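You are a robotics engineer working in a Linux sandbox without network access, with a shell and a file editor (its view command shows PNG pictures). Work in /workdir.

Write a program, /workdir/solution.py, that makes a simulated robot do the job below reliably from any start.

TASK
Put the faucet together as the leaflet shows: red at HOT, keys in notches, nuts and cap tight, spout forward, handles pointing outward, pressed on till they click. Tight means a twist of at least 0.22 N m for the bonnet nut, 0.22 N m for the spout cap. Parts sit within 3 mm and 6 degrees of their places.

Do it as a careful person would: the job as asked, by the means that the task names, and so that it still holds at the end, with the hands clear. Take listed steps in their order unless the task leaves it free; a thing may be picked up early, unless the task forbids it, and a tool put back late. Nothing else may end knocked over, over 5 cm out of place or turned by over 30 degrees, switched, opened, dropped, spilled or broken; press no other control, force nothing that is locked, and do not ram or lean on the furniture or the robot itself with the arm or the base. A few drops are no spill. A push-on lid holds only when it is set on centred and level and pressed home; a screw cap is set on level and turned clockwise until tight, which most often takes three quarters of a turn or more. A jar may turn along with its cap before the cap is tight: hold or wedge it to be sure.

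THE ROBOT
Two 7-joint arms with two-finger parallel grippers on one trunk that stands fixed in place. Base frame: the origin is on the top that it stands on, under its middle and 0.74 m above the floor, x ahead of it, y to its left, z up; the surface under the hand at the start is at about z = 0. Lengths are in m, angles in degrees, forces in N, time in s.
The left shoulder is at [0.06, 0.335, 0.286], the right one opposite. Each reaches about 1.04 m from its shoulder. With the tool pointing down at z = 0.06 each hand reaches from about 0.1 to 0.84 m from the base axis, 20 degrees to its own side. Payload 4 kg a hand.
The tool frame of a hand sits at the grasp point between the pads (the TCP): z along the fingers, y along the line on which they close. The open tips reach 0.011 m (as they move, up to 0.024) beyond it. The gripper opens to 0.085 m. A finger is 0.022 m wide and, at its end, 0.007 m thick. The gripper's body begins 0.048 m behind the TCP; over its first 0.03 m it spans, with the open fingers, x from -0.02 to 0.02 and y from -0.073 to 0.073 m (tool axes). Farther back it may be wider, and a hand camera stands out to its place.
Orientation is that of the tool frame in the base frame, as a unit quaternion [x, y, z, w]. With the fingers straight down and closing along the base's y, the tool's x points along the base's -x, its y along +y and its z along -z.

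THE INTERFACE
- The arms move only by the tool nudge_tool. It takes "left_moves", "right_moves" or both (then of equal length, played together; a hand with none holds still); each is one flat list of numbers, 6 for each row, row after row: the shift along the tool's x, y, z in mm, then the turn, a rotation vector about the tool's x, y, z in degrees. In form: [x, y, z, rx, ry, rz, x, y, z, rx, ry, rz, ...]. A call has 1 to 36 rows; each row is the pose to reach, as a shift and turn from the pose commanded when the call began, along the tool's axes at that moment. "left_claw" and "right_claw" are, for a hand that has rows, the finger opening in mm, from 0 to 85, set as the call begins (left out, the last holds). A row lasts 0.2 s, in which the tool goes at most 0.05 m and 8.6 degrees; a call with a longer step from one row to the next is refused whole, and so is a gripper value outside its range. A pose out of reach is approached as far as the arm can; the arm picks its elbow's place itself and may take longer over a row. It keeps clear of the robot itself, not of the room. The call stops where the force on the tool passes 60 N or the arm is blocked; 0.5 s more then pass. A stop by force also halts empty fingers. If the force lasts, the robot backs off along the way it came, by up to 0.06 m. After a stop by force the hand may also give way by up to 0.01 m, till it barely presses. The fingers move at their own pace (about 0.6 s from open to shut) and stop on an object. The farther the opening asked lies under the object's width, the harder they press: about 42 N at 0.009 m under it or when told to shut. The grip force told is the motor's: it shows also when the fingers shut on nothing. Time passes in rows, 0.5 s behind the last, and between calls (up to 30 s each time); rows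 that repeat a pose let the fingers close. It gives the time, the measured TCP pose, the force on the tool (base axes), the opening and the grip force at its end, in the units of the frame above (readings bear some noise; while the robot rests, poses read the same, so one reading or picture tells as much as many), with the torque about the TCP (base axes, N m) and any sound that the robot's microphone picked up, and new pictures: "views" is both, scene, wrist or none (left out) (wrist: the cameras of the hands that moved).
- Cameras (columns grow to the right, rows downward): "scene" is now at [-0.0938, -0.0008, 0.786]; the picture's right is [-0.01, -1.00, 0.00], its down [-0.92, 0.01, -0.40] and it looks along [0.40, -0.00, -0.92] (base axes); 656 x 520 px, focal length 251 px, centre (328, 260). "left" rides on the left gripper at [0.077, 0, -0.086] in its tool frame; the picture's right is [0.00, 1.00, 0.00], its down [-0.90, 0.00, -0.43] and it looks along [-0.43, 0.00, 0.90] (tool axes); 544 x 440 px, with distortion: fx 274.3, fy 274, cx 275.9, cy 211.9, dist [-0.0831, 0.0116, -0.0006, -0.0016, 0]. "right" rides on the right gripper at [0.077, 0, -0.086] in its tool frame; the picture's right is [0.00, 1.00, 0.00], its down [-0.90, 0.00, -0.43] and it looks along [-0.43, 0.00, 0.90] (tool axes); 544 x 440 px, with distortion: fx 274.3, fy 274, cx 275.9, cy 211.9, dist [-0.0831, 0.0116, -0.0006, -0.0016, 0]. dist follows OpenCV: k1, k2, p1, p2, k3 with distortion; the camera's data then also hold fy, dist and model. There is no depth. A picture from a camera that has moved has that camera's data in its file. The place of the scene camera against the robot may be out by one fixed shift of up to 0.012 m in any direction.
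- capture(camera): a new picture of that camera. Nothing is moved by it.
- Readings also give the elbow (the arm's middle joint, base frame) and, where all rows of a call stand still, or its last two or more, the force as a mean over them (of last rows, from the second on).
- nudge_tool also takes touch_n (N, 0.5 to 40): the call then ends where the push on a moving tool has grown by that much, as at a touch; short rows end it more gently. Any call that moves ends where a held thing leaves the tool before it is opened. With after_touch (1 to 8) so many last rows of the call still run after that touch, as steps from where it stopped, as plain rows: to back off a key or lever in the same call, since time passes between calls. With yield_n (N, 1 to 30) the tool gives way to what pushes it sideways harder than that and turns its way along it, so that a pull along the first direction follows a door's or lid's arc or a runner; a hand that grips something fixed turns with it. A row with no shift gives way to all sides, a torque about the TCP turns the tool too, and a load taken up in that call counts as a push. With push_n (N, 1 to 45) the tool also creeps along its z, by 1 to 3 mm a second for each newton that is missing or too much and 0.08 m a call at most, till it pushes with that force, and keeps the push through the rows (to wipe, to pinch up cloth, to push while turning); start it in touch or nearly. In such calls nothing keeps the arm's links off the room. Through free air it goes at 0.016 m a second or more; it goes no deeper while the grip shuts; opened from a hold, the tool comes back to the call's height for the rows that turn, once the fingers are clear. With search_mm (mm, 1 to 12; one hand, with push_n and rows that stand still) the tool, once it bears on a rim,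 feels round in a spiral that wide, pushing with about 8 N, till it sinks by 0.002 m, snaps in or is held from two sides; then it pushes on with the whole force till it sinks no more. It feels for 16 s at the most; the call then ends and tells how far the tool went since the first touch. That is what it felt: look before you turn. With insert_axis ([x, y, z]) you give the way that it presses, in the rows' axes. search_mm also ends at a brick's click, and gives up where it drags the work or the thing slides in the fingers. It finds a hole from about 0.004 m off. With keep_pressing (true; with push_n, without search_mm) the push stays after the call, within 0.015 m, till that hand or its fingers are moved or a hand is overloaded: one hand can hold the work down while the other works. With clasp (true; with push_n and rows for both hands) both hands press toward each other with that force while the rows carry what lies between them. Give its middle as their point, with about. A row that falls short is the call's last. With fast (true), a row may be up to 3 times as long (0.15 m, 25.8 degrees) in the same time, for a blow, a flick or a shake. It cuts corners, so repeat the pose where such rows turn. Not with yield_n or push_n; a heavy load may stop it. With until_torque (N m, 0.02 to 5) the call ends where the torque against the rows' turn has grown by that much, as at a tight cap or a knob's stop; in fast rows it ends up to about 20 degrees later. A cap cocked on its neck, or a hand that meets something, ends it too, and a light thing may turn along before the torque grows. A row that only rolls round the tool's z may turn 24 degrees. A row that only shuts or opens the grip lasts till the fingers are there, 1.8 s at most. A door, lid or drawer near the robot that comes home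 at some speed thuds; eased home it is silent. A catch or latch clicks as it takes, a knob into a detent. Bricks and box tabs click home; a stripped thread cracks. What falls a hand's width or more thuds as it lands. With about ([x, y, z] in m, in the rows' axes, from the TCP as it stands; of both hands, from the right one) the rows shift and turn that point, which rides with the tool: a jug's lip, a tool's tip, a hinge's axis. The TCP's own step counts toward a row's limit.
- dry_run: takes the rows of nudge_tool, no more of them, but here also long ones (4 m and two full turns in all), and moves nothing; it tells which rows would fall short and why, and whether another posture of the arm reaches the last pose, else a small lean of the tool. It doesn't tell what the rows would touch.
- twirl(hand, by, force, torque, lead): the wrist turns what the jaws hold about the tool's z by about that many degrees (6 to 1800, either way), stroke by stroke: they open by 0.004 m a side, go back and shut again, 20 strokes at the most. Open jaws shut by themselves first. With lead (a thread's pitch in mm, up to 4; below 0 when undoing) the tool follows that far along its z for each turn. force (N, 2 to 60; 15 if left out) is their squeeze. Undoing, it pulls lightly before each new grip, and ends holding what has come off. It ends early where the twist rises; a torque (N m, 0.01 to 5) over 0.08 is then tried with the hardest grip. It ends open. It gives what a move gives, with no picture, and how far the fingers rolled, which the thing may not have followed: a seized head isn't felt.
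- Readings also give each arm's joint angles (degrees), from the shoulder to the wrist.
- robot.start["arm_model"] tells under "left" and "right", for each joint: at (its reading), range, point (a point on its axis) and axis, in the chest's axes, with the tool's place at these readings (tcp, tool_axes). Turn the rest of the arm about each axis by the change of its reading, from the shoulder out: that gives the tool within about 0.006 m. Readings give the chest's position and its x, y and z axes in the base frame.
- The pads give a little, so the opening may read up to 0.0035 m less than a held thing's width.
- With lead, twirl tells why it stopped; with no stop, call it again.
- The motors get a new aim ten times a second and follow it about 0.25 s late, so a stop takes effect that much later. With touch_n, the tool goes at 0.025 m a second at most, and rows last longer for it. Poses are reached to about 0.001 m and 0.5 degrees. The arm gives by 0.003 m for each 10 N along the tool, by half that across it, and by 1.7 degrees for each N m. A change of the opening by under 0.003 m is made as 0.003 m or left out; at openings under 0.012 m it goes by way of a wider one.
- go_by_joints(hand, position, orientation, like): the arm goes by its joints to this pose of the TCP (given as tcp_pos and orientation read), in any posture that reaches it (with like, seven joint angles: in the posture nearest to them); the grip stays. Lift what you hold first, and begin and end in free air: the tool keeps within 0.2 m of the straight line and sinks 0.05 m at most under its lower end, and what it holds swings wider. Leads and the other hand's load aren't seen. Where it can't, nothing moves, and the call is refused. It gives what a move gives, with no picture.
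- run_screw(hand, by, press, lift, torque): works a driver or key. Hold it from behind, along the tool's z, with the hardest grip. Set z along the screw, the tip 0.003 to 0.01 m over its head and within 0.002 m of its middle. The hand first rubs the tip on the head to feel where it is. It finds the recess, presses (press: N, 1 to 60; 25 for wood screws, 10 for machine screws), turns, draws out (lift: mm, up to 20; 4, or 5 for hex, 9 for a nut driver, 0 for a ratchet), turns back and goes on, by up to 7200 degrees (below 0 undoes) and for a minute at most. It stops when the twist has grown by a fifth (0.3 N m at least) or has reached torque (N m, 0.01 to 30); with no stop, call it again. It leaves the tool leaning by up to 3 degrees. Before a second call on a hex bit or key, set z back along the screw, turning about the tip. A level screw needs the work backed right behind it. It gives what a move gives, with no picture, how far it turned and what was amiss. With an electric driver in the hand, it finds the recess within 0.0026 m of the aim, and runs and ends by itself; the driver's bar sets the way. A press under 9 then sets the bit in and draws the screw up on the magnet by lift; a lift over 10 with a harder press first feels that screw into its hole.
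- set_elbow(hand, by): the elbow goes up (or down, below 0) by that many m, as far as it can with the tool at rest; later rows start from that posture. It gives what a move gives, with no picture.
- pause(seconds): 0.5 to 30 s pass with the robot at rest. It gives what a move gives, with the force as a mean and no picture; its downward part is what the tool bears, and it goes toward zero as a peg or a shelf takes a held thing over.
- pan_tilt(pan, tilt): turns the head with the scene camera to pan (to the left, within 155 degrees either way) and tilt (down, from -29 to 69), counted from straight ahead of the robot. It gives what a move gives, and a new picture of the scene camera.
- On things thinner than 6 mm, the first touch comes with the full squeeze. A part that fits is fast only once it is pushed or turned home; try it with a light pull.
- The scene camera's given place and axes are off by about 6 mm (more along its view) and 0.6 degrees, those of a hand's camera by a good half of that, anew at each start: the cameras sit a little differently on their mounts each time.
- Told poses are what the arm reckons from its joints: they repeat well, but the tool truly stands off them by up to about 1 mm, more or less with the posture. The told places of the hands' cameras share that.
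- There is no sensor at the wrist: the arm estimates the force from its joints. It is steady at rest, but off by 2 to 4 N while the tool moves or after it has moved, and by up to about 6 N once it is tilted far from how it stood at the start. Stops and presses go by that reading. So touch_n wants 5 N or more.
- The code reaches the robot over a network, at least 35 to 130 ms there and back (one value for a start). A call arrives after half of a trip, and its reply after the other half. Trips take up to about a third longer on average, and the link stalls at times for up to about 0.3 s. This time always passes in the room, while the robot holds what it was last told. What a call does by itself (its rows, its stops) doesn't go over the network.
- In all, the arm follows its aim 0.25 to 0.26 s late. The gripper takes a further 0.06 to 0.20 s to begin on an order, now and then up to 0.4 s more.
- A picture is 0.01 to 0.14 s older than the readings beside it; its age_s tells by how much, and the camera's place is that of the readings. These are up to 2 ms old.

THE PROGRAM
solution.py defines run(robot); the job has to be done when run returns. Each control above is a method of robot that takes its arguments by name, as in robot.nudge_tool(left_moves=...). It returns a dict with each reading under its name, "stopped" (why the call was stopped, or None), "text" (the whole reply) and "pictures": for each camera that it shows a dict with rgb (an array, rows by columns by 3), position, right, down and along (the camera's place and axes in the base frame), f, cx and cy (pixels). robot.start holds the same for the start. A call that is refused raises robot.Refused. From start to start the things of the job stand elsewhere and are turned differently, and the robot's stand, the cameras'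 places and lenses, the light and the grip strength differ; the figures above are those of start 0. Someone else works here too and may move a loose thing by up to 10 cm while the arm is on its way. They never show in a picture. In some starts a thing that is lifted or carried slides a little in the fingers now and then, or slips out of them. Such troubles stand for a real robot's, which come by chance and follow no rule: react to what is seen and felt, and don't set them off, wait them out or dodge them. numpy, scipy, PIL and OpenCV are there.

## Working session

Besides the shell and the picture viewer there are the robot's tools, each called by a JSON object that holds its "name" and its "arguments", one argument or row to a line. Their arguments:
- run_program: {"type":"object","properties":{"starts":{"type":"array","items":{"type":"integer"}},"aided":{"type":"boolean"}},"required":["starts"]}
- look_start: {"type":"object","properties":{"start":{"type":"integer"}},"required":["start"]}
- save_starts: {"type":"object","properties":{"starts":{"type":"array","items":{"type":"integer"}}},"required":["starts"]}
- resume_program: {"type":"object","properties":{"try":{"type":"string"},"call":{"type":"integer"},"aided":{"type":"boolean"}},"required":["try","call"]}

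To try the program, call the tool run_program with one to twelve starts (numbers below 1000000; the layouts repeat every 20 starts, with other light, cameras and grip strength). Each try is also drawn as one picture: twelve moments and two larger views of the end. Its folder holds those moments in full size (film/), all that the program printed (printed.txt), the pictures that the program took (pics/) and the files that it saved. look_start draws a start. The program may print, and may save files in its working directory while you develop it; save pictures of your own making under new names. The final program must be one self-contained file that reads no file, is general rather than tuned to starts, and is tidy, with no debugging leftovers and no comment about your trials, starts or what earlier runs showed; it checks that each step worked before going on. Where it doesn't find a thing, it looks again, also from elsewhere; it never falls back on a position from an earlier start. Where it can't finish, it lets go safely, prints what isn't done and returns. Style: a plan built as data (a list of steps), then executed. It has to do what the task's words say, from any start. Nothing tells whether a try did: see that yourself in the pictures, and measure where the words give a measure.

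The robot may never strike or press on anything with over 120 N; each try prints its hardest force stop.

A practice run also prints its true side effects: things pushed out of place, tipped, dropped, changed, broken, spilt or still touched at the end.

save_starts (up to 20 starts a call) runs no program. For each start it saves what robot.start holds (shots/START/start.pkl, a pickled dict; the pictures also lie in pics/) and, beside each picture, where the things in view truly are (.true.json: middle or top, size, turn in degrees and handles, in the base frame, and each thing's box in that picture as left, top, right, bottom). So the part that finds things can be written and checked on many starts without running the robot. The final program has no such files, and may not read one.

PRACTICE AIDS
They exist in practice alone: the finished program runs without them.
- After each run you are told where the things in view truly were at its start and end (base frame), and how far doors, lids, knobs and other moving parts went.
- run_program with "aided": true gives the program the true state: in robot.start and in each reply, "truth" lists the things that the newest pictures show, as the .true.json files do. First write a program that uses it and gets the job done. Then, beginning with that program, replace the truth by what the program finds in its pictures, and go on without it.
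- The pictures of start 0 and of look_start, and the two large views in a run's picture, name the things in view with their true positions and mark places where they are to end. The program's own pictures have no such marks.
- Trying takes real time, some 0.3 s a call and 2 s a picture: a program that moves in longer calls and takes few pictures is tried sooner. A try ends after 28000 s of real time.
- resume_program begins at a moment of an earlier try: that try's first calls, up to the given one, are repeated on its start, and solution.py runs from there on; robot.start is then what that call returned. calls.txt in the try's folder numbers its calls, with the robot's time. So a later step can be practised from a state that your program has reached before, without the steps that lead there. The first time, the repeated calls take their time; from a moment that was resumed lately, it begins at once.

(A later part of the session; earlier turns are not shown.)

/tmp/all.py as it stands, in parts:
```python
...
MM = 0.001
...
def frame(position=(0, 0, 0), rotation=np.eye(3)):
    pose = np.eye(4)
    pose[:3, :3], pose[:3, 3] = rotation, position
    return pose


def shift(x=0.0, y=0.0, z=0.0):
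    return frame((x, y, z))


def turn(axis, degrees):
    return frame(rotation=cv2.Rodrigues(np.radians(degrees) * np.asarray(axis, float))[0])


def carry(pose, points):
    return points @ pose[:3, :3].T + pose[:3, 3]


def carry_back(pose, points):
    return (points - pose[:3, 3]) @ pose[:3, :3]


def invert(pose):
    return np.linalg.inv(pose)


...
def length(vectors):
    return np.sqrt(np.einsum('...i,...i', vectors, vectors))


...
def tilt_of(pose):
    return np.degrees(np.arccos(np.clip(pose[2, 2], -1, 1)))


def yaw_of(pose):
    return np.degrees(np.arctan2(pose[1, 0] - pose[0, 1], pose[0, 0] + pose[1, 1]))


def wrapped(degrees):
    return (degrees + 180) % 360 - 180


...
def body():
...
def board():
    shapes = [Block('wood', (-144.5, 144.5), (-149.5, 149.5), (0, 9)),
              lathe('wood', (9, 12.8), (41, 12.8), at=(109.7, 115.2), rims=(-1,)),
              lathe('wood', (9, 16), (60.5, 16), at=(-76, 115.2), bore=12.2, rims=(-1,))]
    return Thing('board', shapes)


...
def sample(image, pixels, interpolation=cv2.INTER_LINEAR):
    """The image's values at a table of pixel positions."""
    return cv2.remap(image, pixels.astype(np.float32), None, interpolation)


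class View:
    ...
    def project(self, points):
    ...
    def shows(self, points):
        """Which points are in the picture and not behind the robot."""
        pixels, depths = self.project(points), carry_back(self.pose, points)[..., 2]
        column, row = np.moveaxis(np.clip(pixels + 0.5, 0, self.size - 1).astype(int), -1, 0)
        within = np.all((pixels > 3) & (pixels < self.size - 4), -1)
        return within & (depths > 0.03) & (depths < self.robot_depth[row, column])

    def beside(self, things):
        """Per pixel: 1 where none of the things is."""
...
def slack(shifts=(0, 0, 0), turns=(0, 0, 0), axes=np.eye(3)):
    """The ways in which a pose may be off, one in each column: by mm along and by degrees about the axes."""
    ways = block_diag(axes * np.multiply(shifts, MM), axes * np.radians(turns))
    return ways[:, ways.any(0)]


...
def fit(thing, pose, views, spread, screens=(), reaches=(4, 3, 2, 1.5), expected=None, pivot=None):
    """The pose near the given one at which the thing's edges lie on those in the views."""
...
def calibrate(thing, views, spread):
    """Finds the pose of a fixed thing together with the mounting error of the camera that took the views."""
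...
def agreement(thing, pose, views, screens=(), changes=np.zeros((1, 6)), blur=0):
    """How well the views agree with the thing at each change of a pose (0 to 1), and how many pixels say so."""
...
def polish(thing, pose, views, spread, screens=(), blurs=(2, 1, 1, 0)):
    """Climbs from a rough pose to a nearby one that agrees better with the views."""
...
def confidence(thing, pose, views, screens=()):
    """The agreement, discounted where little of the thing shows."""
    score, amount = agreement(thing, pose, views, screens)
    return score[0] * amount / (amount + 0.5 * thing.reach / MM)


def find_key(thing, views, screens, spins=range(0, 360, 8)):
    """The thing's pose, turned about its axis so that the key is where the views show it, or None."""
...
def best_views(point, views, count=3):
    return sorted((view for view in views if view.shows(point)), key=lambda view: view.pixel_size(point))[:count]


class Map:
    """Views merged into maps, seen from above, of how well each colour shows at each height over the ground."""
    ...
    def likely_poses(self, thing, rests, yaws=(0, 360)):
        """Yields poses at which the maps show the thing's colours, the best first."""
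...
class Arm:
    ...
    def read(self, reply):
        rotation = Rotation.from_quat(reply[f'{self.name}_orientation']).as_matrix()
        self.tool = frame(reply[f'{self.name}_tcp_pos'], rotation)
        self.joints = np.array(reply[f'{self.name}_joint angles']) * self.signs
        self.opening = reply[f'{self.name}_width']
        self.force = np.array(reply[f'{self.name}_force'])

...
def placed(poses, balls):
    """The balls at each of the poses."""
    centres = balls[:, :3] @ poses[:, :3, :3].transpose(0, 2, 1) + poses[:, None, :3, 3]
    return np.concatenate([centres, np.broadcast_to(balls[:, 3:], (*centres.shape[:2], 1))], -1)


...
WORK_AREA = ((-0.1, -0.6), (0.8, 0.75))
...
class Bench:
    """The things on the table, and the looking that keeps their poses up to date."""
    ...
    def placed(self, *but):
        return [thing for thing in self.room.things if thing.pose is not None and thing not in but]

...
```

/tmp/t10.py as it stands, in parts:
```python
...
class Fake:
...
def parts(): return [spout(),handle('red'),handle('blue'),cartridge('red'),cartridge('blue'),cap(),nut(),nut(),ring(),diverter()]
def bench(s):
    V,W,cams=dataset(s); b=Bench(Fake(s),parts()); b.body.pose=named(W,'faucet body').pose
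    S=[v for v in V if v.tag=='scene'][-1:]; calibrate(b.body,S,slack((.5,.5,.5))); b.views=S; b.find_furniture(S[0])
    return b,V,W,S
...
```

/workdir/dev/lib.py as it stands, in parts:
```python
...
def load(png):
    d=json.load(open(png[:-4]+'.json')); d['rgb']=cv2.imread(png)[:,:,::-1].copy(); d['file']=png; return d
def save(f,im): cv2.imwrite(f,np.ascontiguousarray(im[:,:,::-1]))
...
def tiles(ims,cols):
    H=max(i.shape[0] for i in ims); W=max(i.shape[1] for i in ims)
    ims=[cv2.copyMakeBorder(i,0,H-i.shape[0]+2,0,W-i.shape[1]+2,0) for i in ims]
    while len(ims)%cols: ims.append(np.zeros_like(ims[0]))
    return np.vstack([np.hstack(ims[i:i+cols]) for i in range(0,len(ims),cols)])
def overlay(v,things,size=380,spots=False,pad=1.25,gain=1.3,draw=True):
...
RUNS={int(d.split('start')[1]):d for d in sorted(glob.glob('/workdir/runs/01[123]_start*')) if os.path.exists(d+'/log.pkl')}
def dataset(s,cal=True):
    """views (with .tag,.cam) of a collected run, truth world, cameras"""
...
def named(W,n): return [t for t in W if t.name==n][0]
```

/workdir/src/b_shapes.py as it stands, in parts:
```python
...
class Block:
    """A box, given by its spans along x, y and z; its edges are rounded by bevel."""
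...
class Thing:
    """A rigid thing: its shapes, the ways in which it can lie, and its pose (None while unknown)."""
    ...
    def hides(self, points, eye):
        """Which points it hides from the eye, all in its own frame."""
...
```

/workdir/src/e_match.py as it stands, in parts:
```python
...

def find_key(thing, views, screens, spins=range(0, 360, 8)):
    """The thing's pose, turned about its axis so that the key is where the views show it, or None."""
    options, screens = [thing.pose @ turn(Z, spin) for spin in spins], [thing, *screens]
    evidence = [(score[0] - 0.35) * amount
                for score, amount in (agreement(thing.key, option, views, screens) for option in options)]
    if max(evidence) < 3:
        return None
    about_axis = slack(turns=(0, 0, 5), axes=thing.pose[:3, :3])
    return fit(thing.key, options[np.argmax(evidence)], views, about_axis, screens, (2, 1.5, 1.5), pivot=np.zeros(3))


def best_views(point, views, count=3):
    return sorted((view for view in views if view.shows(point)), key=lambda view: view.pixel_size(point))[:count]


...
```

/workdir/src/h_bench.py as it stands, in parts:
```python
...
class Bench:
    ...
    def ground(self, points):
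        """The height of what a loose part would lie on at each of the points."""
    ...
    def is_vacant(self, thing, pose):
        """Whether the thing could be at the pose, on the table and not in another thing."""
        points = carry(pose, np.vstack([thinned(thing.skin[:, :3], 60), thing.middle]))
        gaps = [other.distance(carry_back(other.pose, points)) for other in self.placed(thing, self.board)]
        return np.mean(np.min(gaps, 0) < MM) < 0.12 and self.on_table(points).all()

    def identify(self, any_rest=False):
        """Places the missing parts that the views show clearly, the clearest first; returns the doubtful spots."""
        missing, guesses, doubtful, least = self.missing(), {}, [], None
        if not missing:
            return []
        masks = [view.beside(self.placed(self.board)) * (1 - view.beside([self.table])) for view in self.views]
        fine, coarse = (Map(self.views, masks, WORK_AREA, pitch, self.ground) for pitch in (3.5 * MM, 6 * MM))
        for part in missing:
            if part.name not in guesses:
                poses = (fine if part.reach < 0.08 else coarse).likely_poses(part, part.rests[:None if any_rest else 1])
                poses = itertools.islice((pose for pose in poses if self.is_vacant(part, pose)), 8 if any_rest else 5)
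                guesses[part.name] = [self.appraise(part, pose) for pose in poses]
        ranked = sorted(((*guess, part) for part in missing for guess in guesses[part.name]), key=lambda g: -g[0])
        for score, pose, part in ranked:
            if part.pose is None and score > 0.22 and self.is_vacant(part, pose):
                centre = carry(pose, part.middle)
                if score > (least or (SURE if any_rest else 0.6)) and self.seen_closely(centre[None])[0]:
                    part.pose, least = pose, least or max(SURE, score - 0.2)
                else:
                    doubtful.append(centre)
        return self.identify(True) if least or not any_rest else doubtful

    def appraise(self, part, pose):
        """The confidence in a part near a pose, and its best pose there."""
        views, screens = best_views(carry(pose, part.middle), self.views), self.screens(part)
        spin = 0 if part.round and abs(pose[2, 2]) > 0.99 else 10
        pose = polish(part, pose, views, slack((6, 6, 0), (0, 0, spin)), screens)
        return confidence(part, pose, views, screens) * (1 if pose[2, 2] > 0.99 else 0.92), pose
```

```bash
cd /workdir && python3 - <<'E'
p='src/h_bench.py'; s=open(p).read()
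s=s.replace("""                poses = (fine if part.reach < 0.08 else coarse).likely_poses(part, part.rests[:None if any_rest else 1])
                poses = itertools.islice((pose for pose in poses if self.is_vacant(part, pose)), 8 if any_rest else 5)
                guesses[part.name] = [self.appraise(part, pose) for pose in poses]
""","""                guesses[part.name] = self.guess(part, fine if part.reach < 0.08 else coarse, any_rest)
""")
a=s.index("    def appraise(")
s=s[:a]+'''    def guess(self, part, chart, any_rest):
        """Poses that the part may have, each with the confidence in it."""
        guesses, screens = [], self.screens(part)
        for rests in [part.rests[:1], part.rests[1:]][:1 + any_rest]:
            poses = (pose for pose in chart.likely_poses(part, rests) if self.is_vacant(part, pose))
            for pose in itertools.islice(poses, 5):
                views = best_views(carry(pose, part.middle), self.views)
                spin = 0 if part.round and abs(pose[2, 2]) > 0.99 else 10
                pose = polish(part, pose, views, slack((6, 6, 0), (0, 0, spin)), screens)
                guesses.append((confidence(part, pose, views, screens), pose))
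        for score, pose in sorted(guesses, key=lambda guess: -guess[0])[:2 * any_rest]:
            if 0.25 < score < 0.6:
                guesses.append(self.measure(part, pose, best_views(carry(pose, part.middle), self.views)))
        return [(score * (1 if pose[2, 2] > 0.99 else 0.92), pose) for score, pose in guesses]

    def at_rest(self, part, pose):
        """The nearest pose in which the part lies on the ground in one of its usual ways."""
        spins = [turn(Z, spin) for spin in (range(0, 360, 5) if part.round else [0])]
        rest = max((rest @ spin for rest in part.rests for spin in spins), key=lambda rest: rest[2, :3] @ pose[2, :3])
        level = turn(Z, yaw_of(pose @ invert(rest))) @ rest
        level[:2, 3] += carry(pose - level, part.middle)[:2]
        lowest = carry(level, part.skin[:, :3])
        return shift(z=np.median(self.ground(lowest[lowest[:, 2] < MM]))) @ level

    def measure(self, part, pose, views):
        """The part's exact pose near a rough one, at rest unless it clearly leans, and the confidence in it."""
        screens, lean = self.screens(part), 0.3 / part.reach
        level = polish(part, self.at_rest(part, pose), views, slack((4, 4, 0), (0, 0, 5)), screens, (1, 1, 0))
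        level = fit(part, level, views, slack((3, 3, 0.7), (0, 0, 4)), screens, (3, 2, 1.5), self.at_rest(part, level))
        results = [(confidence(part, level, views, screens), level)]
        for free in (level, pose):
            for scale in (1, 0.5):
                free = polish(part, free, views, scale * slack((3, 3, 3), (lean, lean, 4)), screens, (1, 1, 0))
            free = fit(part, free, views, slack((3, 3, 3), (8, 8, 4)), screens, (3, 2, 1.5, 1.5))
            askew = length(free[2, :3] - level[2, :3] if not part.round else free[:3, 2] - level[:3, 2]) * part.reach
            if max(askew, abs(carry(free - level, part.middle)[2])) > 2 * MM:
                results.append((confidence(part, free, views, screens) - 0.03, free))
        return max(results, key=lambda result: result[0])
'''
open(p,'w').write(s)
E
cat > /tmp/t12.py <<'E'
import sys; sys.path.insert(0,'/tmp')
from t10 import *
rng=np.random.default_rng(0); ims=[]
for s in map(int,sys.argv[1:]):
    b,V,W,S=bench(s); b.views=S+[v for v in V if v.tag in('wide','body')]
    b.board.pose=fit(b.board,b.board.pose,b.views,slack((6,6,0),(0,0,2)),[b.body],(8,6,4,2))
    b.views=V; t0=time.time(); b.identify(); print(s,round(time.time()-t0),end=' '); pickle.dump([t.pose for t in b.parts+[b.board,b.leaflet]],open(f'/tmp/poses{s}.pkl','wb'))
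    for t in b.parts:
        if t.pose is None: print(t.name[:6],'MISS',end=' | '); continue
        vs=[v for v in V if v.tag==t.name and v.shows(t.centre) and length(v.eye-t.centre)<.33][-2:]; trs=[x for x in W if x.name==t.name]
        if len(vs)<2 or not trs: continue
        tr=min(trs,key=lambda x:length(x.centre-t.centre)); sc,t.pose=b.measure(t,t.pose,vs); o=''
        if t.key:
            k=find_key(t,vs,b.screens(t)); o=' nokey' if k is None else f' k{wrapped(yaw_of(k)-yaw_of(tr.pose)):.0f}'
            if k is not None: t.pose=k
        elif not t.round: o=f' y{wrapped(yaw_of(t.pose)-yaw_of(tr.pose)):.0f}'
        d=(t.centre-tr.centre)*1000; tl=f" T{tilt_of(t.pose):.0f}/{tr.true['tilt']}" if tr.true['tilt'] or tilt_of(t.pose)>.1 else ''
        print(f"{t.name[:5]} {sc:.2f} {length(d[:2]):.1f},{d[2]:.1f}{o}{tl}",end=' | ')
        if tl or 'nokey' in o: ims+=[overlay(v,[t],250) for v in vs]
    print()
pickle.dump(ims,open(f'/tmp/ims{sys.argv[1]}.pkl','wb'))
E
(python3 /tmp/t12.py 0 13 21 23 24 26 27 > /tmp/o1 2>&1 & python3 /tmp/t12.py 28 29 30 32 36 38 >/tmp/o2 2>&1; wait; cat /tmp/o1 /tmp/o2 )
python3 -c "
import sys; sys.path.insert(0,'/workdir/dev')
from lib import *
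save('/tmp/a.png',tiles(pickle.load(open('/tmp/ims0.pkl','rb'))+pickle.load(open('/tmp/ims28.pkl','rb')),6))"
```

```text
0 69 spout 0.60 1.4,-1.2 y0 T14/14 | red h 0.67 1.7,0.1 y-0 | blue h MISS | red c 0.79 3.0,-0.7 nokey | blue  0.74 3.0,-0.9 k1 | spout 0.69 1.9,0.4 | bonne 0.79 2.1,0.2 | bonne 0.61 1.8,0.2 | beari 0.83 0.9,-0.3 | 
13 33 spout 0.57 0.8,-1.6 y-0 | red h 0.70 1.3,0.6 y-0 | blue  0.73 1.0,0.9 y-0 | red c 0.69 1.4,-0.3 nokey | blue  0.70 1.4,-0.6 nokey | spout 0.62 0.9,0.5 | bonne 0.75 1.9,0.1 | bonne 0.72 0.4,-0.0 | beari 0.76 0.5,0.4 T15/14 | diver 0.59 0.7,0.1 | 
21 52 spout 0.51 1.5,3.1 y90 T90/90 | red h 0.71 1.3,1.3 y-0 | blue  0.75 0.9,0.6 y-0 | red c 0.76 1.0,-1.1 nokey | blue  0.75 3.6,0.3 nokey | spout 0.70 1.4,1.1 | bonne 0.78 1.6,0.2 | bonne 0.75 1.6,0.5 | beari 0.84 0.3,-0.0 | diver 0.55 1.2,-0.2 | 
23 60 spout 0.54 1.5,-1.7 y0 T11/11 | red h 0.70 0.8,0.2 y-0 | blue  0.68 0.5,-0.0 y-0 | red c 0.74 1.8,-0.6 nokey | blue  0.66 2.2,-0.5 k-6 T71/71 | spout 0.64 0.8,0.3 | bonne 0.72 0.3,0.4 | bonne 0.78 1.0,0.4 | beari 0.82 0.7,-0.4 | diver 0.64 0.4,-0.7 | 
24 40 spout 0.59 0.7,-1.7 y-0 | red h 0.66 1.4,0.2 y0 | red c 0.70 0.4,-0.0 nokey | blue  0.72 2.7,-1.0 k1 | spout 0.65 1.7,0.6 | bonne 0.73 1.8,0.3 | bonne 0.75 1.4,-0.0 | beari 0.67 0.5,-1.4 T21/22 | diver 0.56 2.3,-0.2 | 
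26 45 spout 0.59 0.6,-0.4 y0 | red h 0.64 0.3,1.6 y-0 | blue  0.69 1.0,1.4 y-0 | red c 0.75 2.0,0.6 k0 | blue  0.73 2.2,-0.0 k-1 | spout 0.62 0.5,1.4 | bonne 0.66 0.9,0.4 | bonne 0.70 0.3,0.8 | beari 0.80 0.4,0.9 | diver 0.54 0.4,0.1 | 
27 42 spout 0.57 1.0,-1.8 y-0 T17/17 | red h 0.72 0.4,-0.2 y0 | blue  0.75 0.4,0.4 y0 | red c 0.69 1.4,-0.8 nokey | blue  0.72 1.4,-0.7 k-0 | spout 0.74 0.3,0.2 | bonne 0.80 0.7,-0.2 | bonne 0.74 0.5,-0.4 | beari 0.86 1.0,-0.2 | diver 0.57 0.6,-0.0 | 
28 45 spout 0.55 1.0,-1.6 y0 | red h 0.70 1.4,0.7 y-0 | blue  0.69 1.1,0.8 y0 | red c 0.78 2.5,-0.1 nokey | blue  0.72 0.9,-0.2 nokey | spout 0.73 1.1,1.0 | bonne 0.79 0.9,0.3 | bonne 0.67 0.9,0.4 | beari 0.68 0.8,0.4 T20/19 | diver 0.58 1.1,-0.5 | 
29 56 spout 0.55 1.2,-1.1 y-1 | red h 0.66 0.8,0.4 y-1 | blue  0.73 0.7,0.0 y-0 | red c 0.64 1.2,-2.7 k79 T90/90 | blue  0.73 2.1,-0.2 k-1 | spout 0.68 0.8,0.6 | bonne 0.78 1.0,0.3 | bonne 0.77 1.0,0.2 | beari 0.82 0.6,0.0 | diver 0.60 0.2,-0.6 | 
30 41 spout 0.59 0.9,-2.1 y-0 | red h 0.71 1.1,-0.7 y-0 | blue  0.75 1.1,-0.6 y-1 | red c 0.68 2.0,-1.1 nokey | blue  0.72 1.6,-0.8 nokey | spout 0.73 0.4,0.7 | bonne 0.76 1.3,-0.5 | bonne 0.78 1.1,-0.7 | beari 0.72 0.7,0.8 T15/15 | diver 0.59 0.7,-0.2 | 
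32 70 spout 0.57 0.9,-0.7 y-0 | red h 0.70 0.9,0.8 y-0 | blue  0.71 0.5,0.7 y-1 | red c 0.71 1.7,0.1 nokey | blue  0.75 2.5,-0.2 nokey | spout 0.63 1.3,0.9 | bonne 0.71 1.5,1.2 | bonne 0.65 1.5,0.6 | beari 0.86 0.2,-0.0 | divert MISS | 
36 48 spout 0.57 0.4,-1.1 y0 | red h 0.68 1.0,0.3 y0 | blue  0.72 0.9,0.2 y-0 | red c 0.55 2.6,-0.8 nokey | blue  0.73 2.6,-0.5 k-0 | spout 0.62 0.9,0.2 | bonne 0.76 1.1,0.4 | bonne 0.73 0.8,0.2 | beari 0.70 0.3,0.0 | diver 0.62 1.3,-0.0 | 
38 43 spout 0.58 1.3,-1.4 y0 T11/11 | red h 0.71 1.2,0.9 y-0 | blue  0.76 0.5,0.2 y0 | red c 0.72 1.1,0.5 nokey | blue  0.83 2.0,-0.1 nokey | spout 0.64 1.2,1.5 | bonne 0.80 1.2,0.9 | bonne 0.69 1.4,0.8 | beari 0.87 0.4,0.2 | diver 0.68 1.4,0.3 | 
```

View /tmp/a.png

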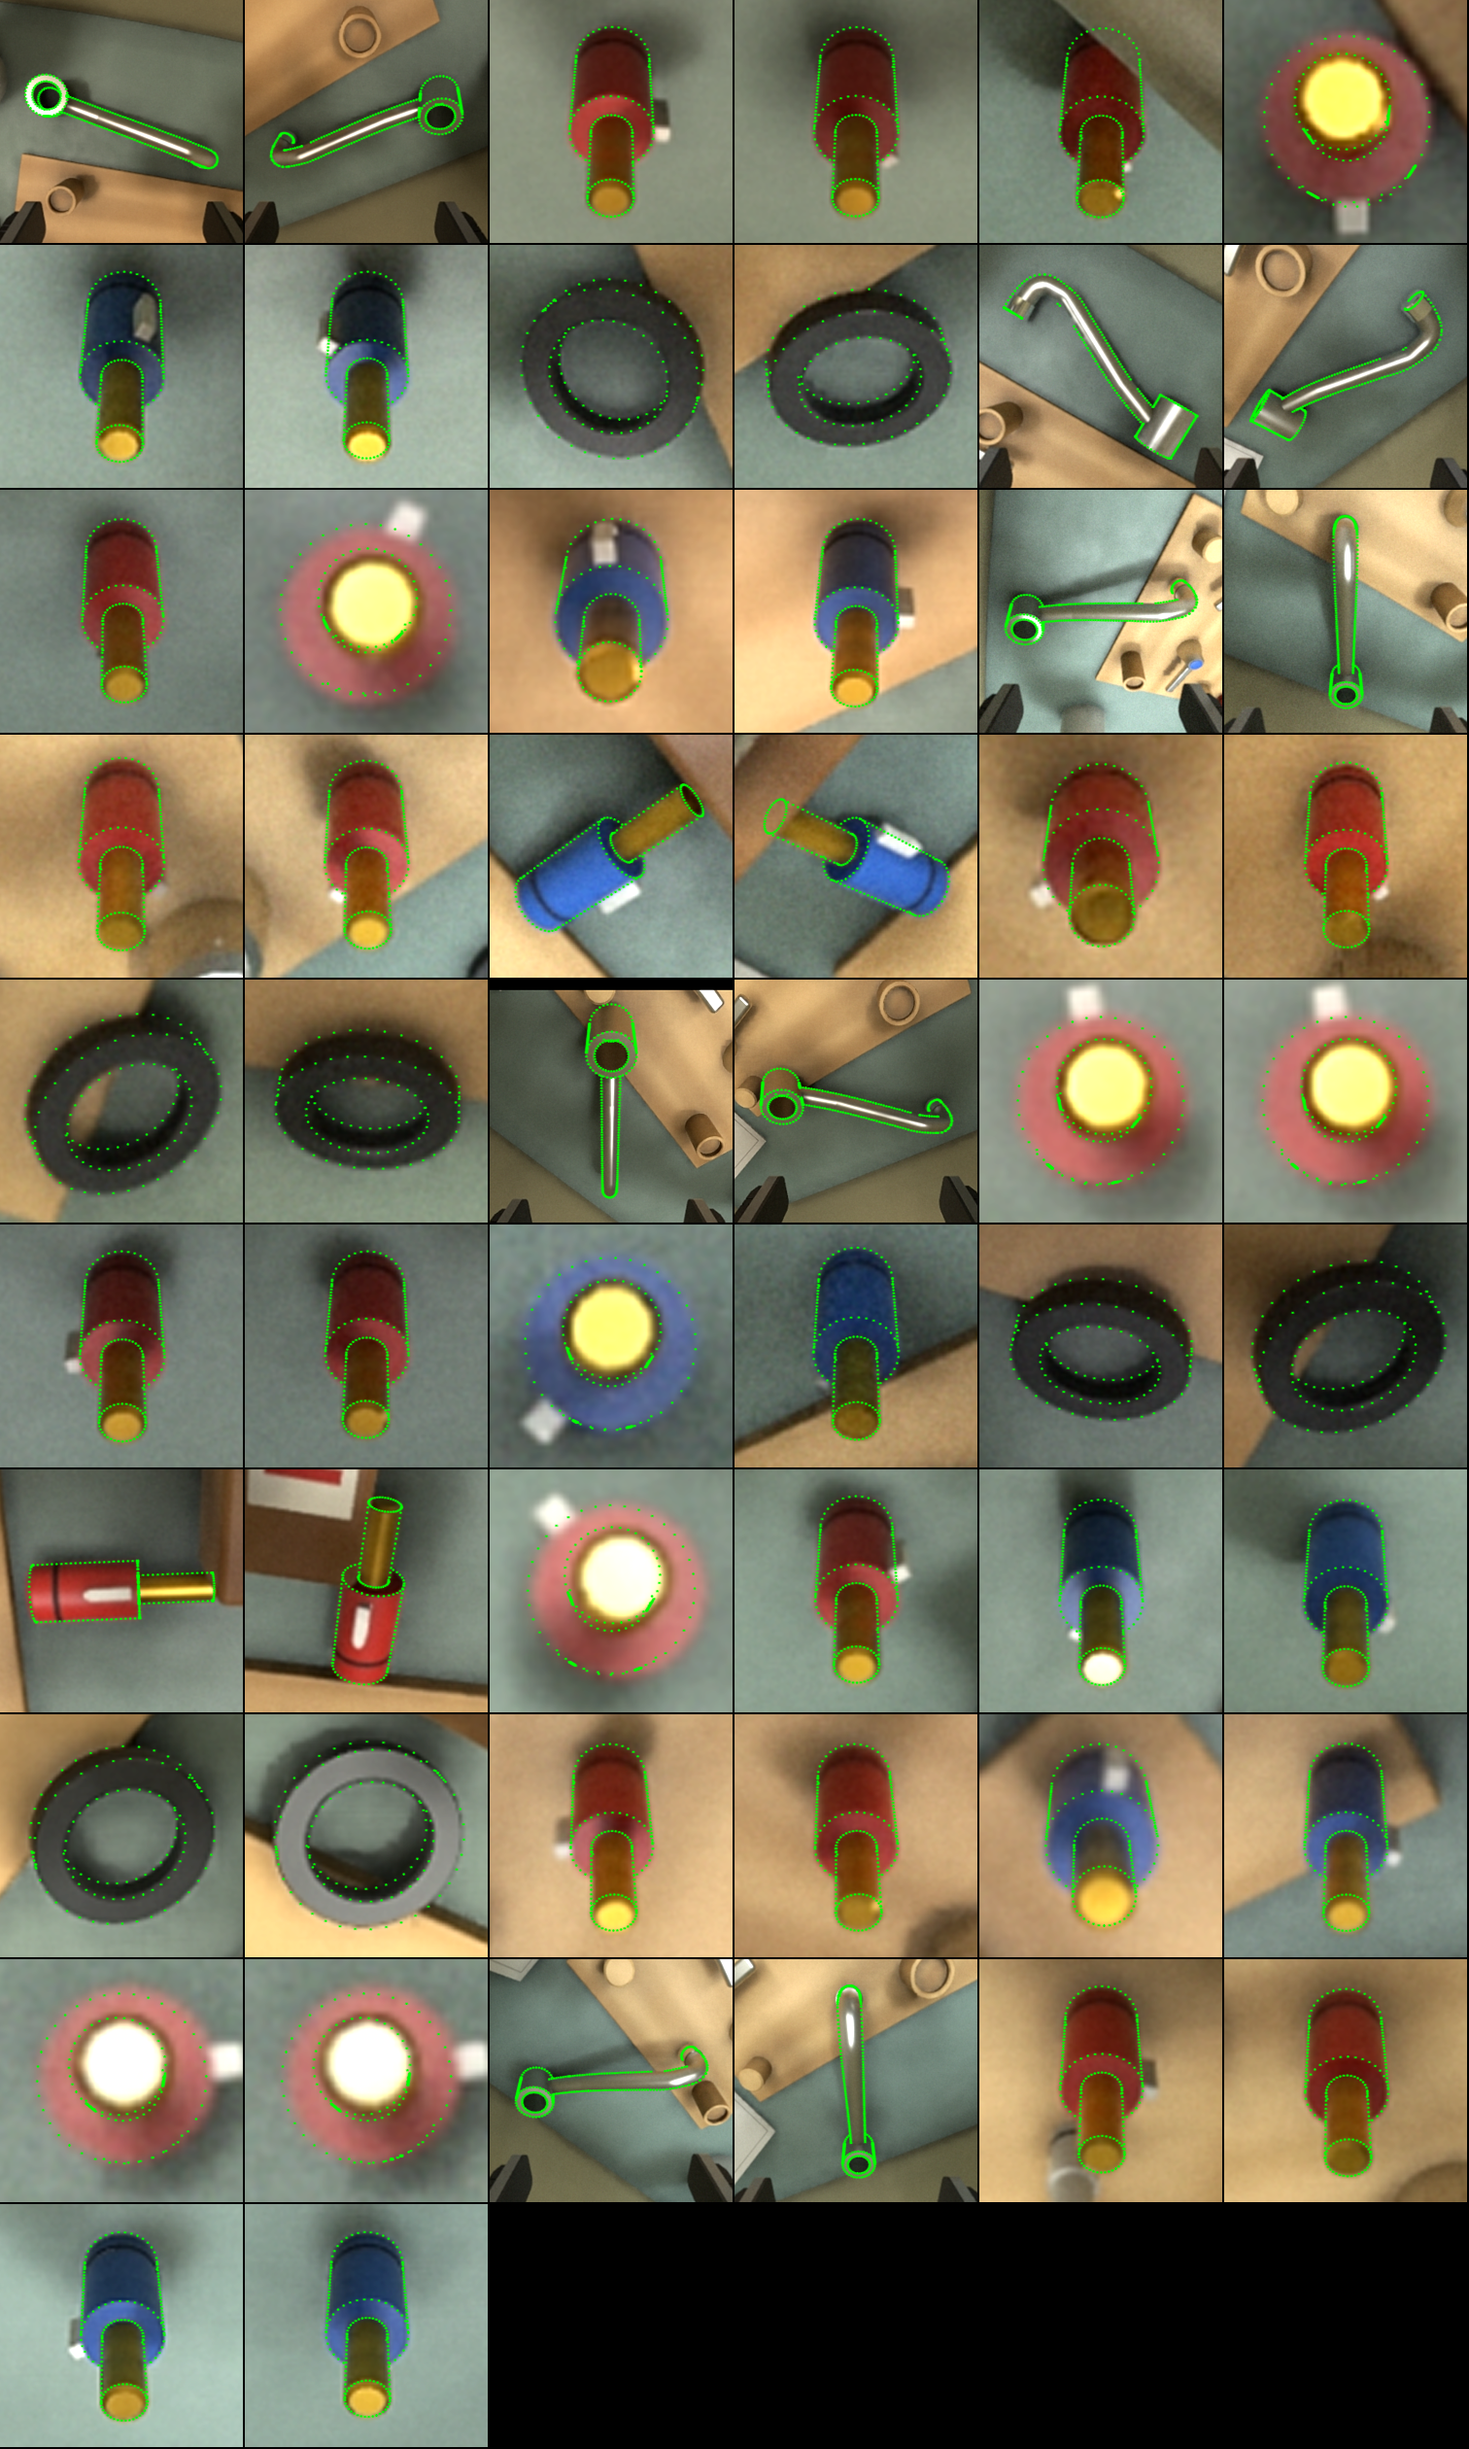

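```bash
cd /workdir && cat > /tmp/t13.py <<'E'
import sys; sys.path.insert(0,'/tmp')
from t10 import *
def quick(s):
    V,W,cams=dataset(s); b=Bench(Fake(s),parts()); b.body.pose=named(W,'faucet body').pose
    S=[v for v in V if v.tag=='scene'][-1:]; calibrate(b.body,S,slack((.5,.5,.5)))
    for t,p in zip(b.parts+[b.board,b.leaflet],pickle.load(open(f'/tmp/poses{s}.pkl','rb'))): t.pose=p
    b.table=Thing('table',[Block('table',(-500,300),(-900,700),(-1,0))]); b.table.pose=b.body.pose; b.views=V
    return b,V,W,S
if __name__=='__main__':
  for s in RUNS:
    b,V,W,S=quick(s); print(s,end=' ')
    for t in b.parts[3:5]:
        vs=[v for v in V if v.tag==t.name][-2:]; tr=named(W,t.name); sc,t.pose=b.measure(t,t.pose,vs)
        if tilt_of(t.pose)>1: continue
        sp=np.arange(0,360,8); R=np.array([[float(np.ravel(x)[0]) for x in agreement(t.key,t.pose@turn(Z,a),vs,[t]+b.screens(t))] for a in sp]); ev=(R[:,0]-.2)*R[:,1]
        err=np.abs(wrapped(yaw_of(t.pose)+sp-yaw_of(tr.pose))); i=np.argmax(ev*(err<8)); j=np.argmax(ev*(err>25))
        k=fit(t.key,t.pose@turn(Z,sp[i]),vs,slack(turns=(0,0,5)),[t],(2,1.5,1.5),pivot=np.zeros(3))
        print(f'true {R[i,0]:.2f}x{R[i,1]:.0f} wrong {R[j,0]:.2f}x{R[j,1]:.0f} err {wrapped(yaw_of(k)-yaw_of(tr.pose)):.1f}',end=' | ')
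    print()
  ims=[]
  b,V,W,S=quick(0); t=b.parts[2]; vs=[v for v in V if v.tag==t.name]; t.pose=named(W,t.name).pose
  ims+=[overlay(v,[t],330,draw=False,pad=1.6) for v in vs+S]
  G=b.guess(t,Map(V,[v.beside(b.placed(b.board,t))*(1-v.beside([b.table])) for v in V],WORK_AREA,.0035,b.ground),True); print([(round(float(a),2),round(length(carry(p,t.middle)-t.centre)*1000),round(tilt_of(p))) for a,p in G])
  b,V,W,S=quick(32); t=b.parts[9]; t.pose=frame([.11,.02,0]); ims+=[overlay(v,[t],330,pad=4,draw=False) for v in best_views(t.centre,V,3)]
  save('/tmp/a.png',tiles(ims,6))
E
python3 /tmp/t13.py
```

```text
0 true 0.34x24 wrong 0.25x13 err -0.6 | true 0.52x46 wrong 0.20x42 err 1.1 | 
13 true 0.27x22 wrong 0.04x12 err 0.5 | true 0.40x58 wrong 0.22x43 err 1.6 | 
21 true 0.35x18 wrong 0.18x24 err -1.8 | true 0.42x40 wrong 0.22x48 err -1.9 | 
23 true 0.23x23 wrong -0.05x22 err 1.7 | 
24 true 0.34x26 wrong -0.03x19 err 0.8 | true 0.44x46 wrong 0.18x36 err 1.1 | 
26 true 0.54x40 wrong 0.25x37 err 0.3 | true 0.50x38 wrong 0.32x28 err -0.6 | 
27 true 0.45x22 wrong 0.23x19 err -1.8 | true 0.56x37 wrong 0.14x37 err -0.5 | 
28 true 0.32x14 wrong 0.22x21 err 4.6 | true 0.30x24 wrong 0.04x29 err 0.5 | 
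29 true 0.49x51 wrong 0.21x45 err -0.9 | 
30 true 0.42x40 wrong 0.22x27 err -4.0 | true 0.37x20 wrong 0.09x21 err -0.2 | 
32 true 0.28x16 wrong 0.11x30 err 1.8 | true 0.42x36 wrong 0.22x41 err -2.2 | Traceback (most recent call last):
  File "/tmp/t13.py", line 11, in <module>
    b,V,W,S=quick(s); print(s,end=' ')
            ~~~~~^^^
  File "/tmp/t13.py", line 5, in quick
    S=[v for v in V if v.tag=='scene'][-1:]; calibrate(b.body,S,slack((.5,.5,.5)))
                                             ~~~~~~~~~^^^^^^^^^^^^^^^^^^^^^^^^^^^^
  File "/tmp/all.py", line 529, in calibrate
    camera, expected = views[0].camera, thing.pose
                       ~~~~~^^^
IndexError: list index out of range
```

View /tmp/a.png

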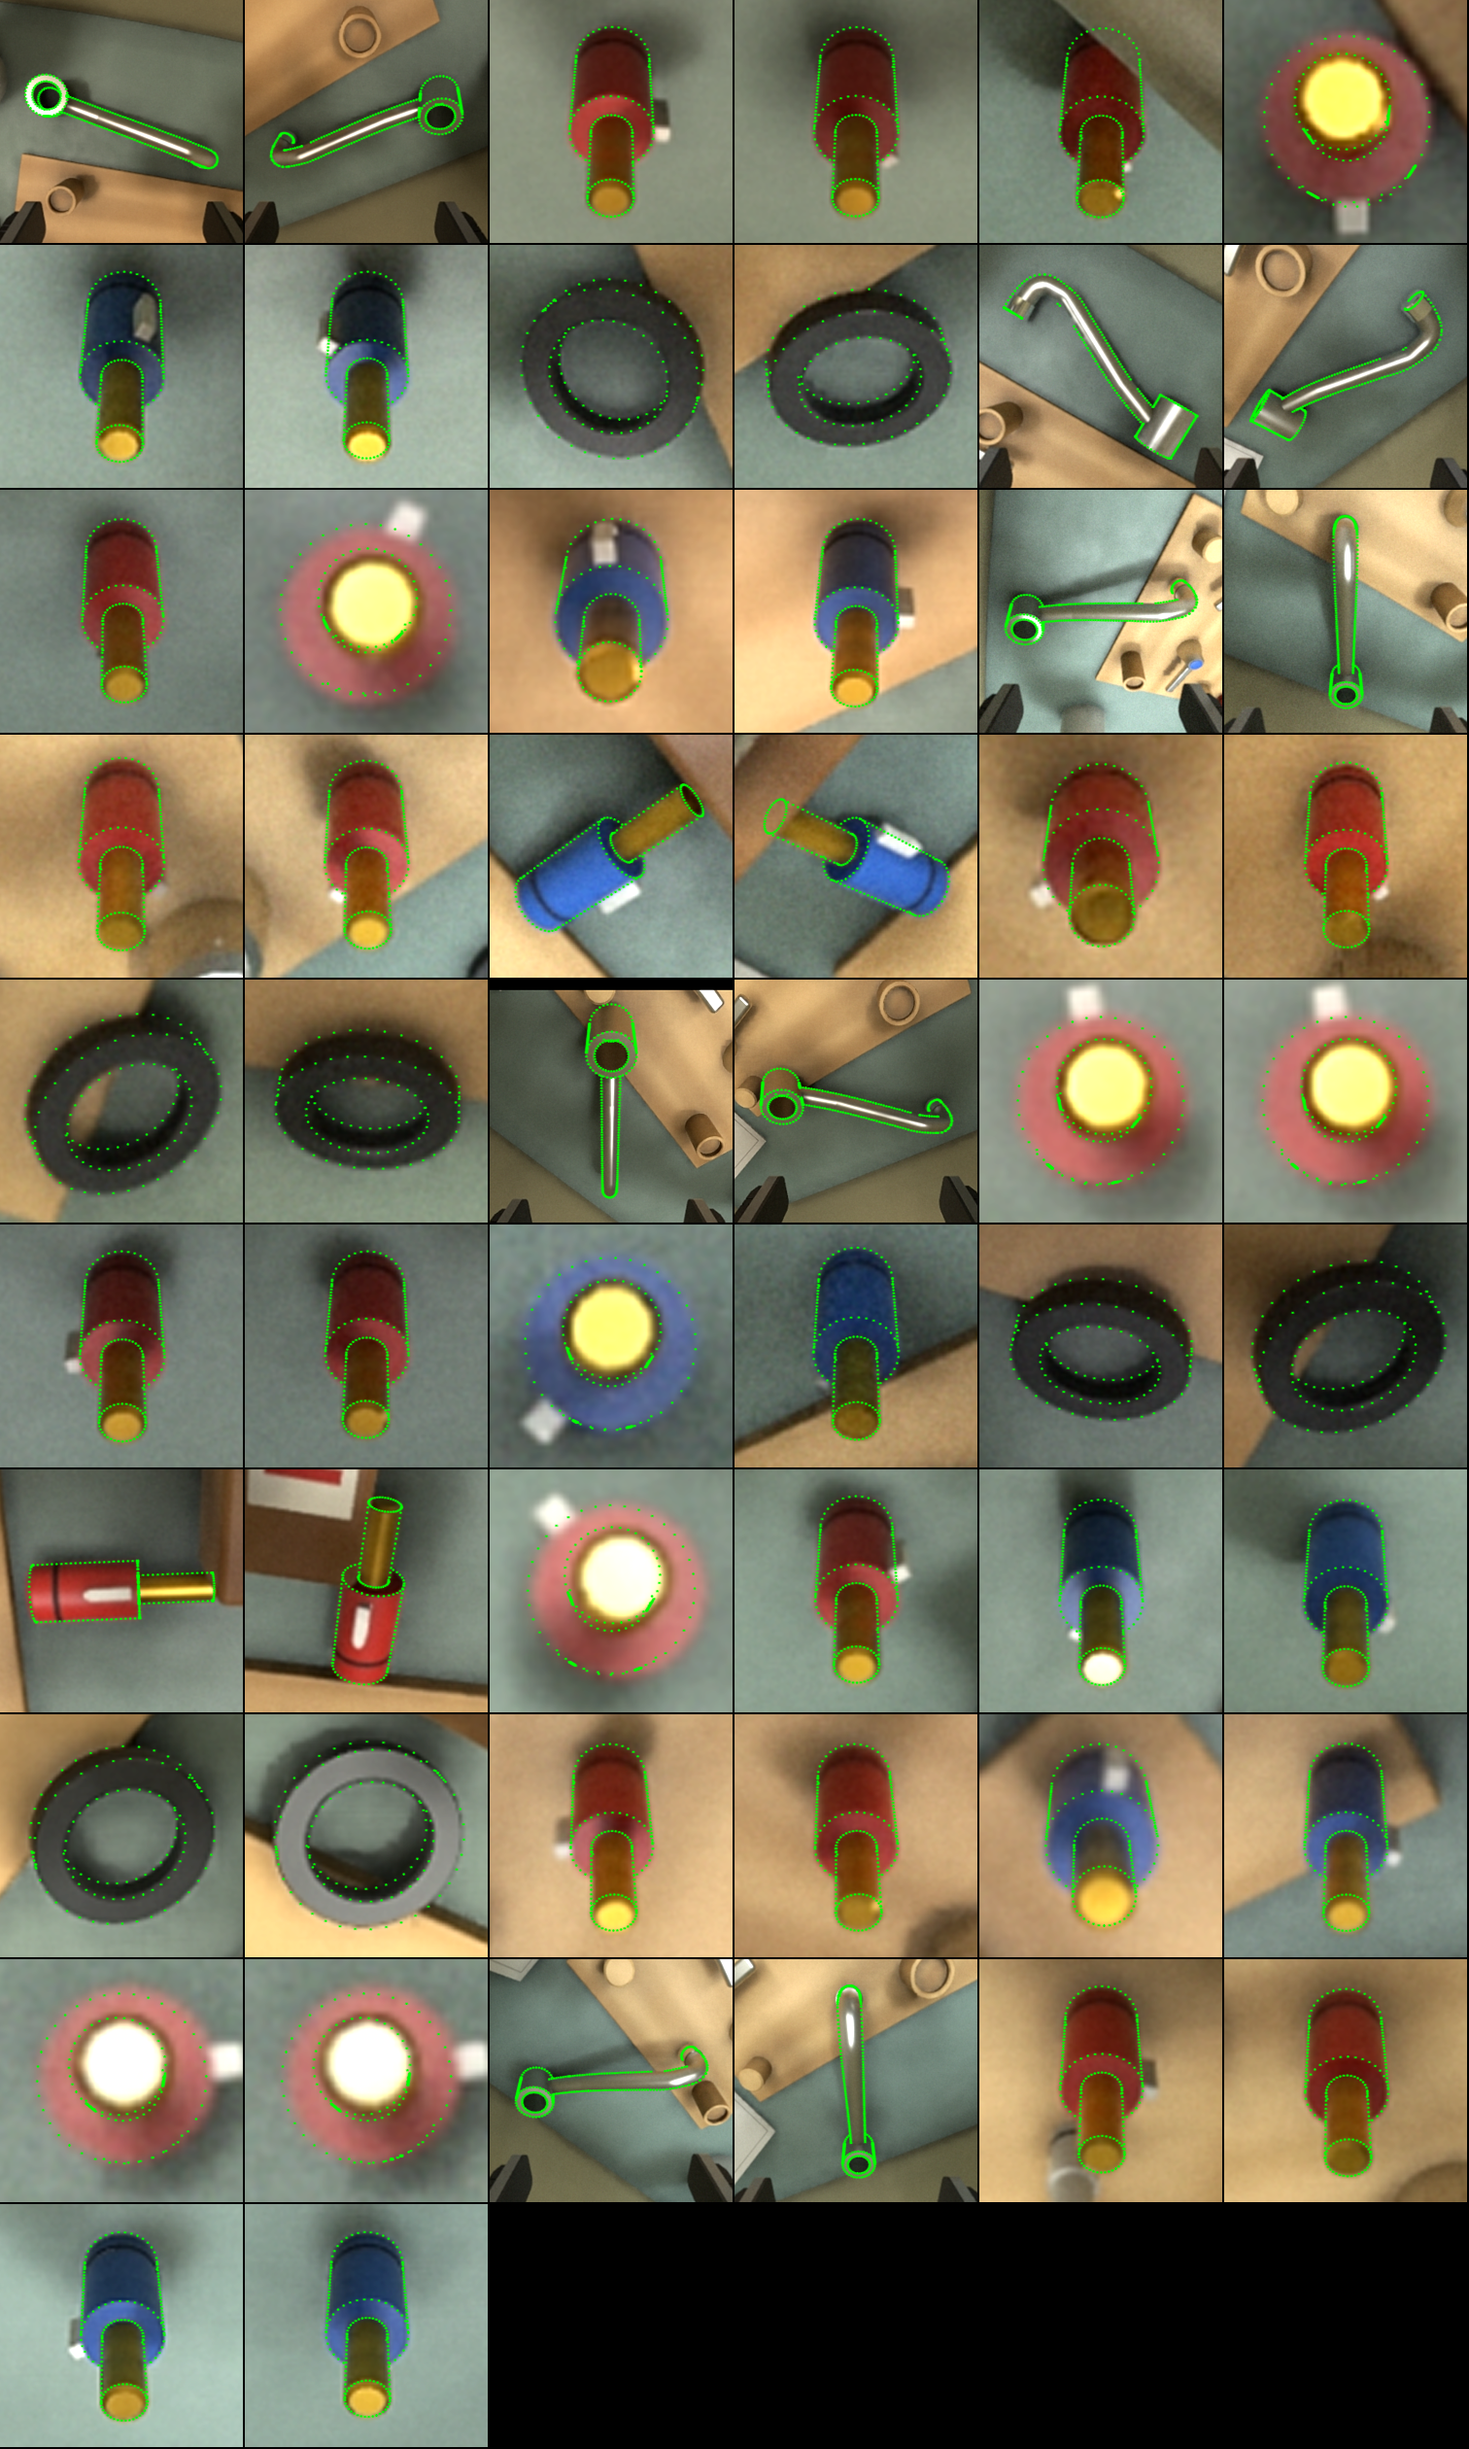

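```bash
cd /workdir && rm -f /tmp/a.png && python3 - <<'E'
p='src/e_match.py'; s=open(p).read()
a=s.index("def find_key("); b=s.index("def best_views(")
s=s[:a]+'''def find_key(thing, pose, views):
    """The pose, turned about the thing's axis so that its white key is where the views show it, or None."""
    spins, top = np.arange(0, 360, 3), thing.key.middle + (0.7 * MM, 0, thing.key.shapes[0].half[2])
    local, evidence = np.array([carry(turn(Z, spin), top) for spin in spins]), 0
    for view in views:
        points = carry(pose, local)
        pale = np.log(sample(view.rgb.min(2) + np.float32(12), view.project(points)[None])[0])
        contrast = np.clip(pale - np.maximum(np.roll(pale, 7), np.roll(pale, -7)), -0.5, 0.5)
        evidence = evidence + contrast * view.shows(points) * ~thing.hides(local, carry_back(pose, view.eye))
    evidence = evidence + np.roll(evidence, 1) + np.roll(evidence, -1)
    if evidence.max() < 0.5:
        return None
    core = Thing('core', thing.shapes)
    core.pose, about_axis = pose, slack(turns=(0, 0, 4), axes=pose[:3, :3])
    return fit(thing.key, pose @ turn(Z, spins[np.argmax(evidence)]), views, about_axis, [core], (2, 1.5), pivot=0 * Z)


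'''+s[b:]
open(p,'w').write(s)
p='/tmp/t13.py'; s=open(p).read()
a=s.index("        sp=np.arange"); b=s.index("    print()")
s=s[:a]+'''        for vv in (vs,vs[:1],vs[1:]):
            k=find_key(t,t.pose,vv); print('none' if k is None else f'{wrapped(yaw_of(k)-yaw_of(tr.pose)):.1f}',end=' ')
        print(end='| ')
'''+s[b:]
s=s.replace("for s in RUNS:","for s in [r for r in RUNS if r!=34]:")
open(p,'w').write(s)
E
python3 /tmp/t13.py
```

```text
0 -0.5 0.5 -3.3 | -0.8 none -0.8 | 
13 5.5 none -1.7 | 2.1 2.0 2.7 | 
21 0.3 none -2.3 | -1.1 -1.6 -2.1 | 
23 -2.5 -2.7 1.4 | 
24 1.4 0.6 1.4 | 1.0 1.2 -2.9 | 
26 1.1 0.2 1.3 | -0.2 -1.0 -0.5 | 
27 -1.9 -1.7 -1.7 | -0.0 3.1 -1.5 | 
28 -50.1 -51.6 none | 0.4 -2.8 77.6 | 
29 -0.1 -1.4 none | 
30 -4.3 -4.9 -3.3 | -2.4 -2.4 2.5 | 
32 3.2 3.2 none | -1.5 -1.0 -1.9 | 
36 2.1 0.5 1.6 | -0.0 -0.3 0.1 | 
38 -2.1 52.5 none | 1.9 2.3 none | 
[(0.0, 476, 0), (0.27, 537, 0), (0.27, 554, 0), (0.08, 474, 0), (0.17, 488, 0), (0.32, 492, 101), (0.14, 487, 101), (0.27, 531, 101), (0.0, 472, 101), (0.29, 501, 101), (0.33, 489, 101), (0.31, 488, 101)]
```

```bash
cd /workdir && cat > /tmp/t14.py <<'E'
import sys; sys.path.insert(0,'/tmp')
from t13 import *
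im=cv2.imread('/tmp/a.png')[:,:,::-1]; ims=[]
for s,i in ((28,3),(28,4),(38,3),(13,3)):
    b,V,W,S=quick(s); t=b.parts[i]; vs=[v for v in V if v.tag==t.name][-2:]; tr=named(W,t.name); sc,t.pose=b.measure(t,t.pose,vs)
    t.key.pose=t.pose@turn(Z,yaw_of(tr.pose)-yaw_of(t.pose))
    ims+=[overlay(v,[t,t.key],245) for v in vs]
save('/tmp/a.png',tiles([im,tiles(ims,8)],1))
E
python3 /tmp/t14.py
```

```text
(no output)
```

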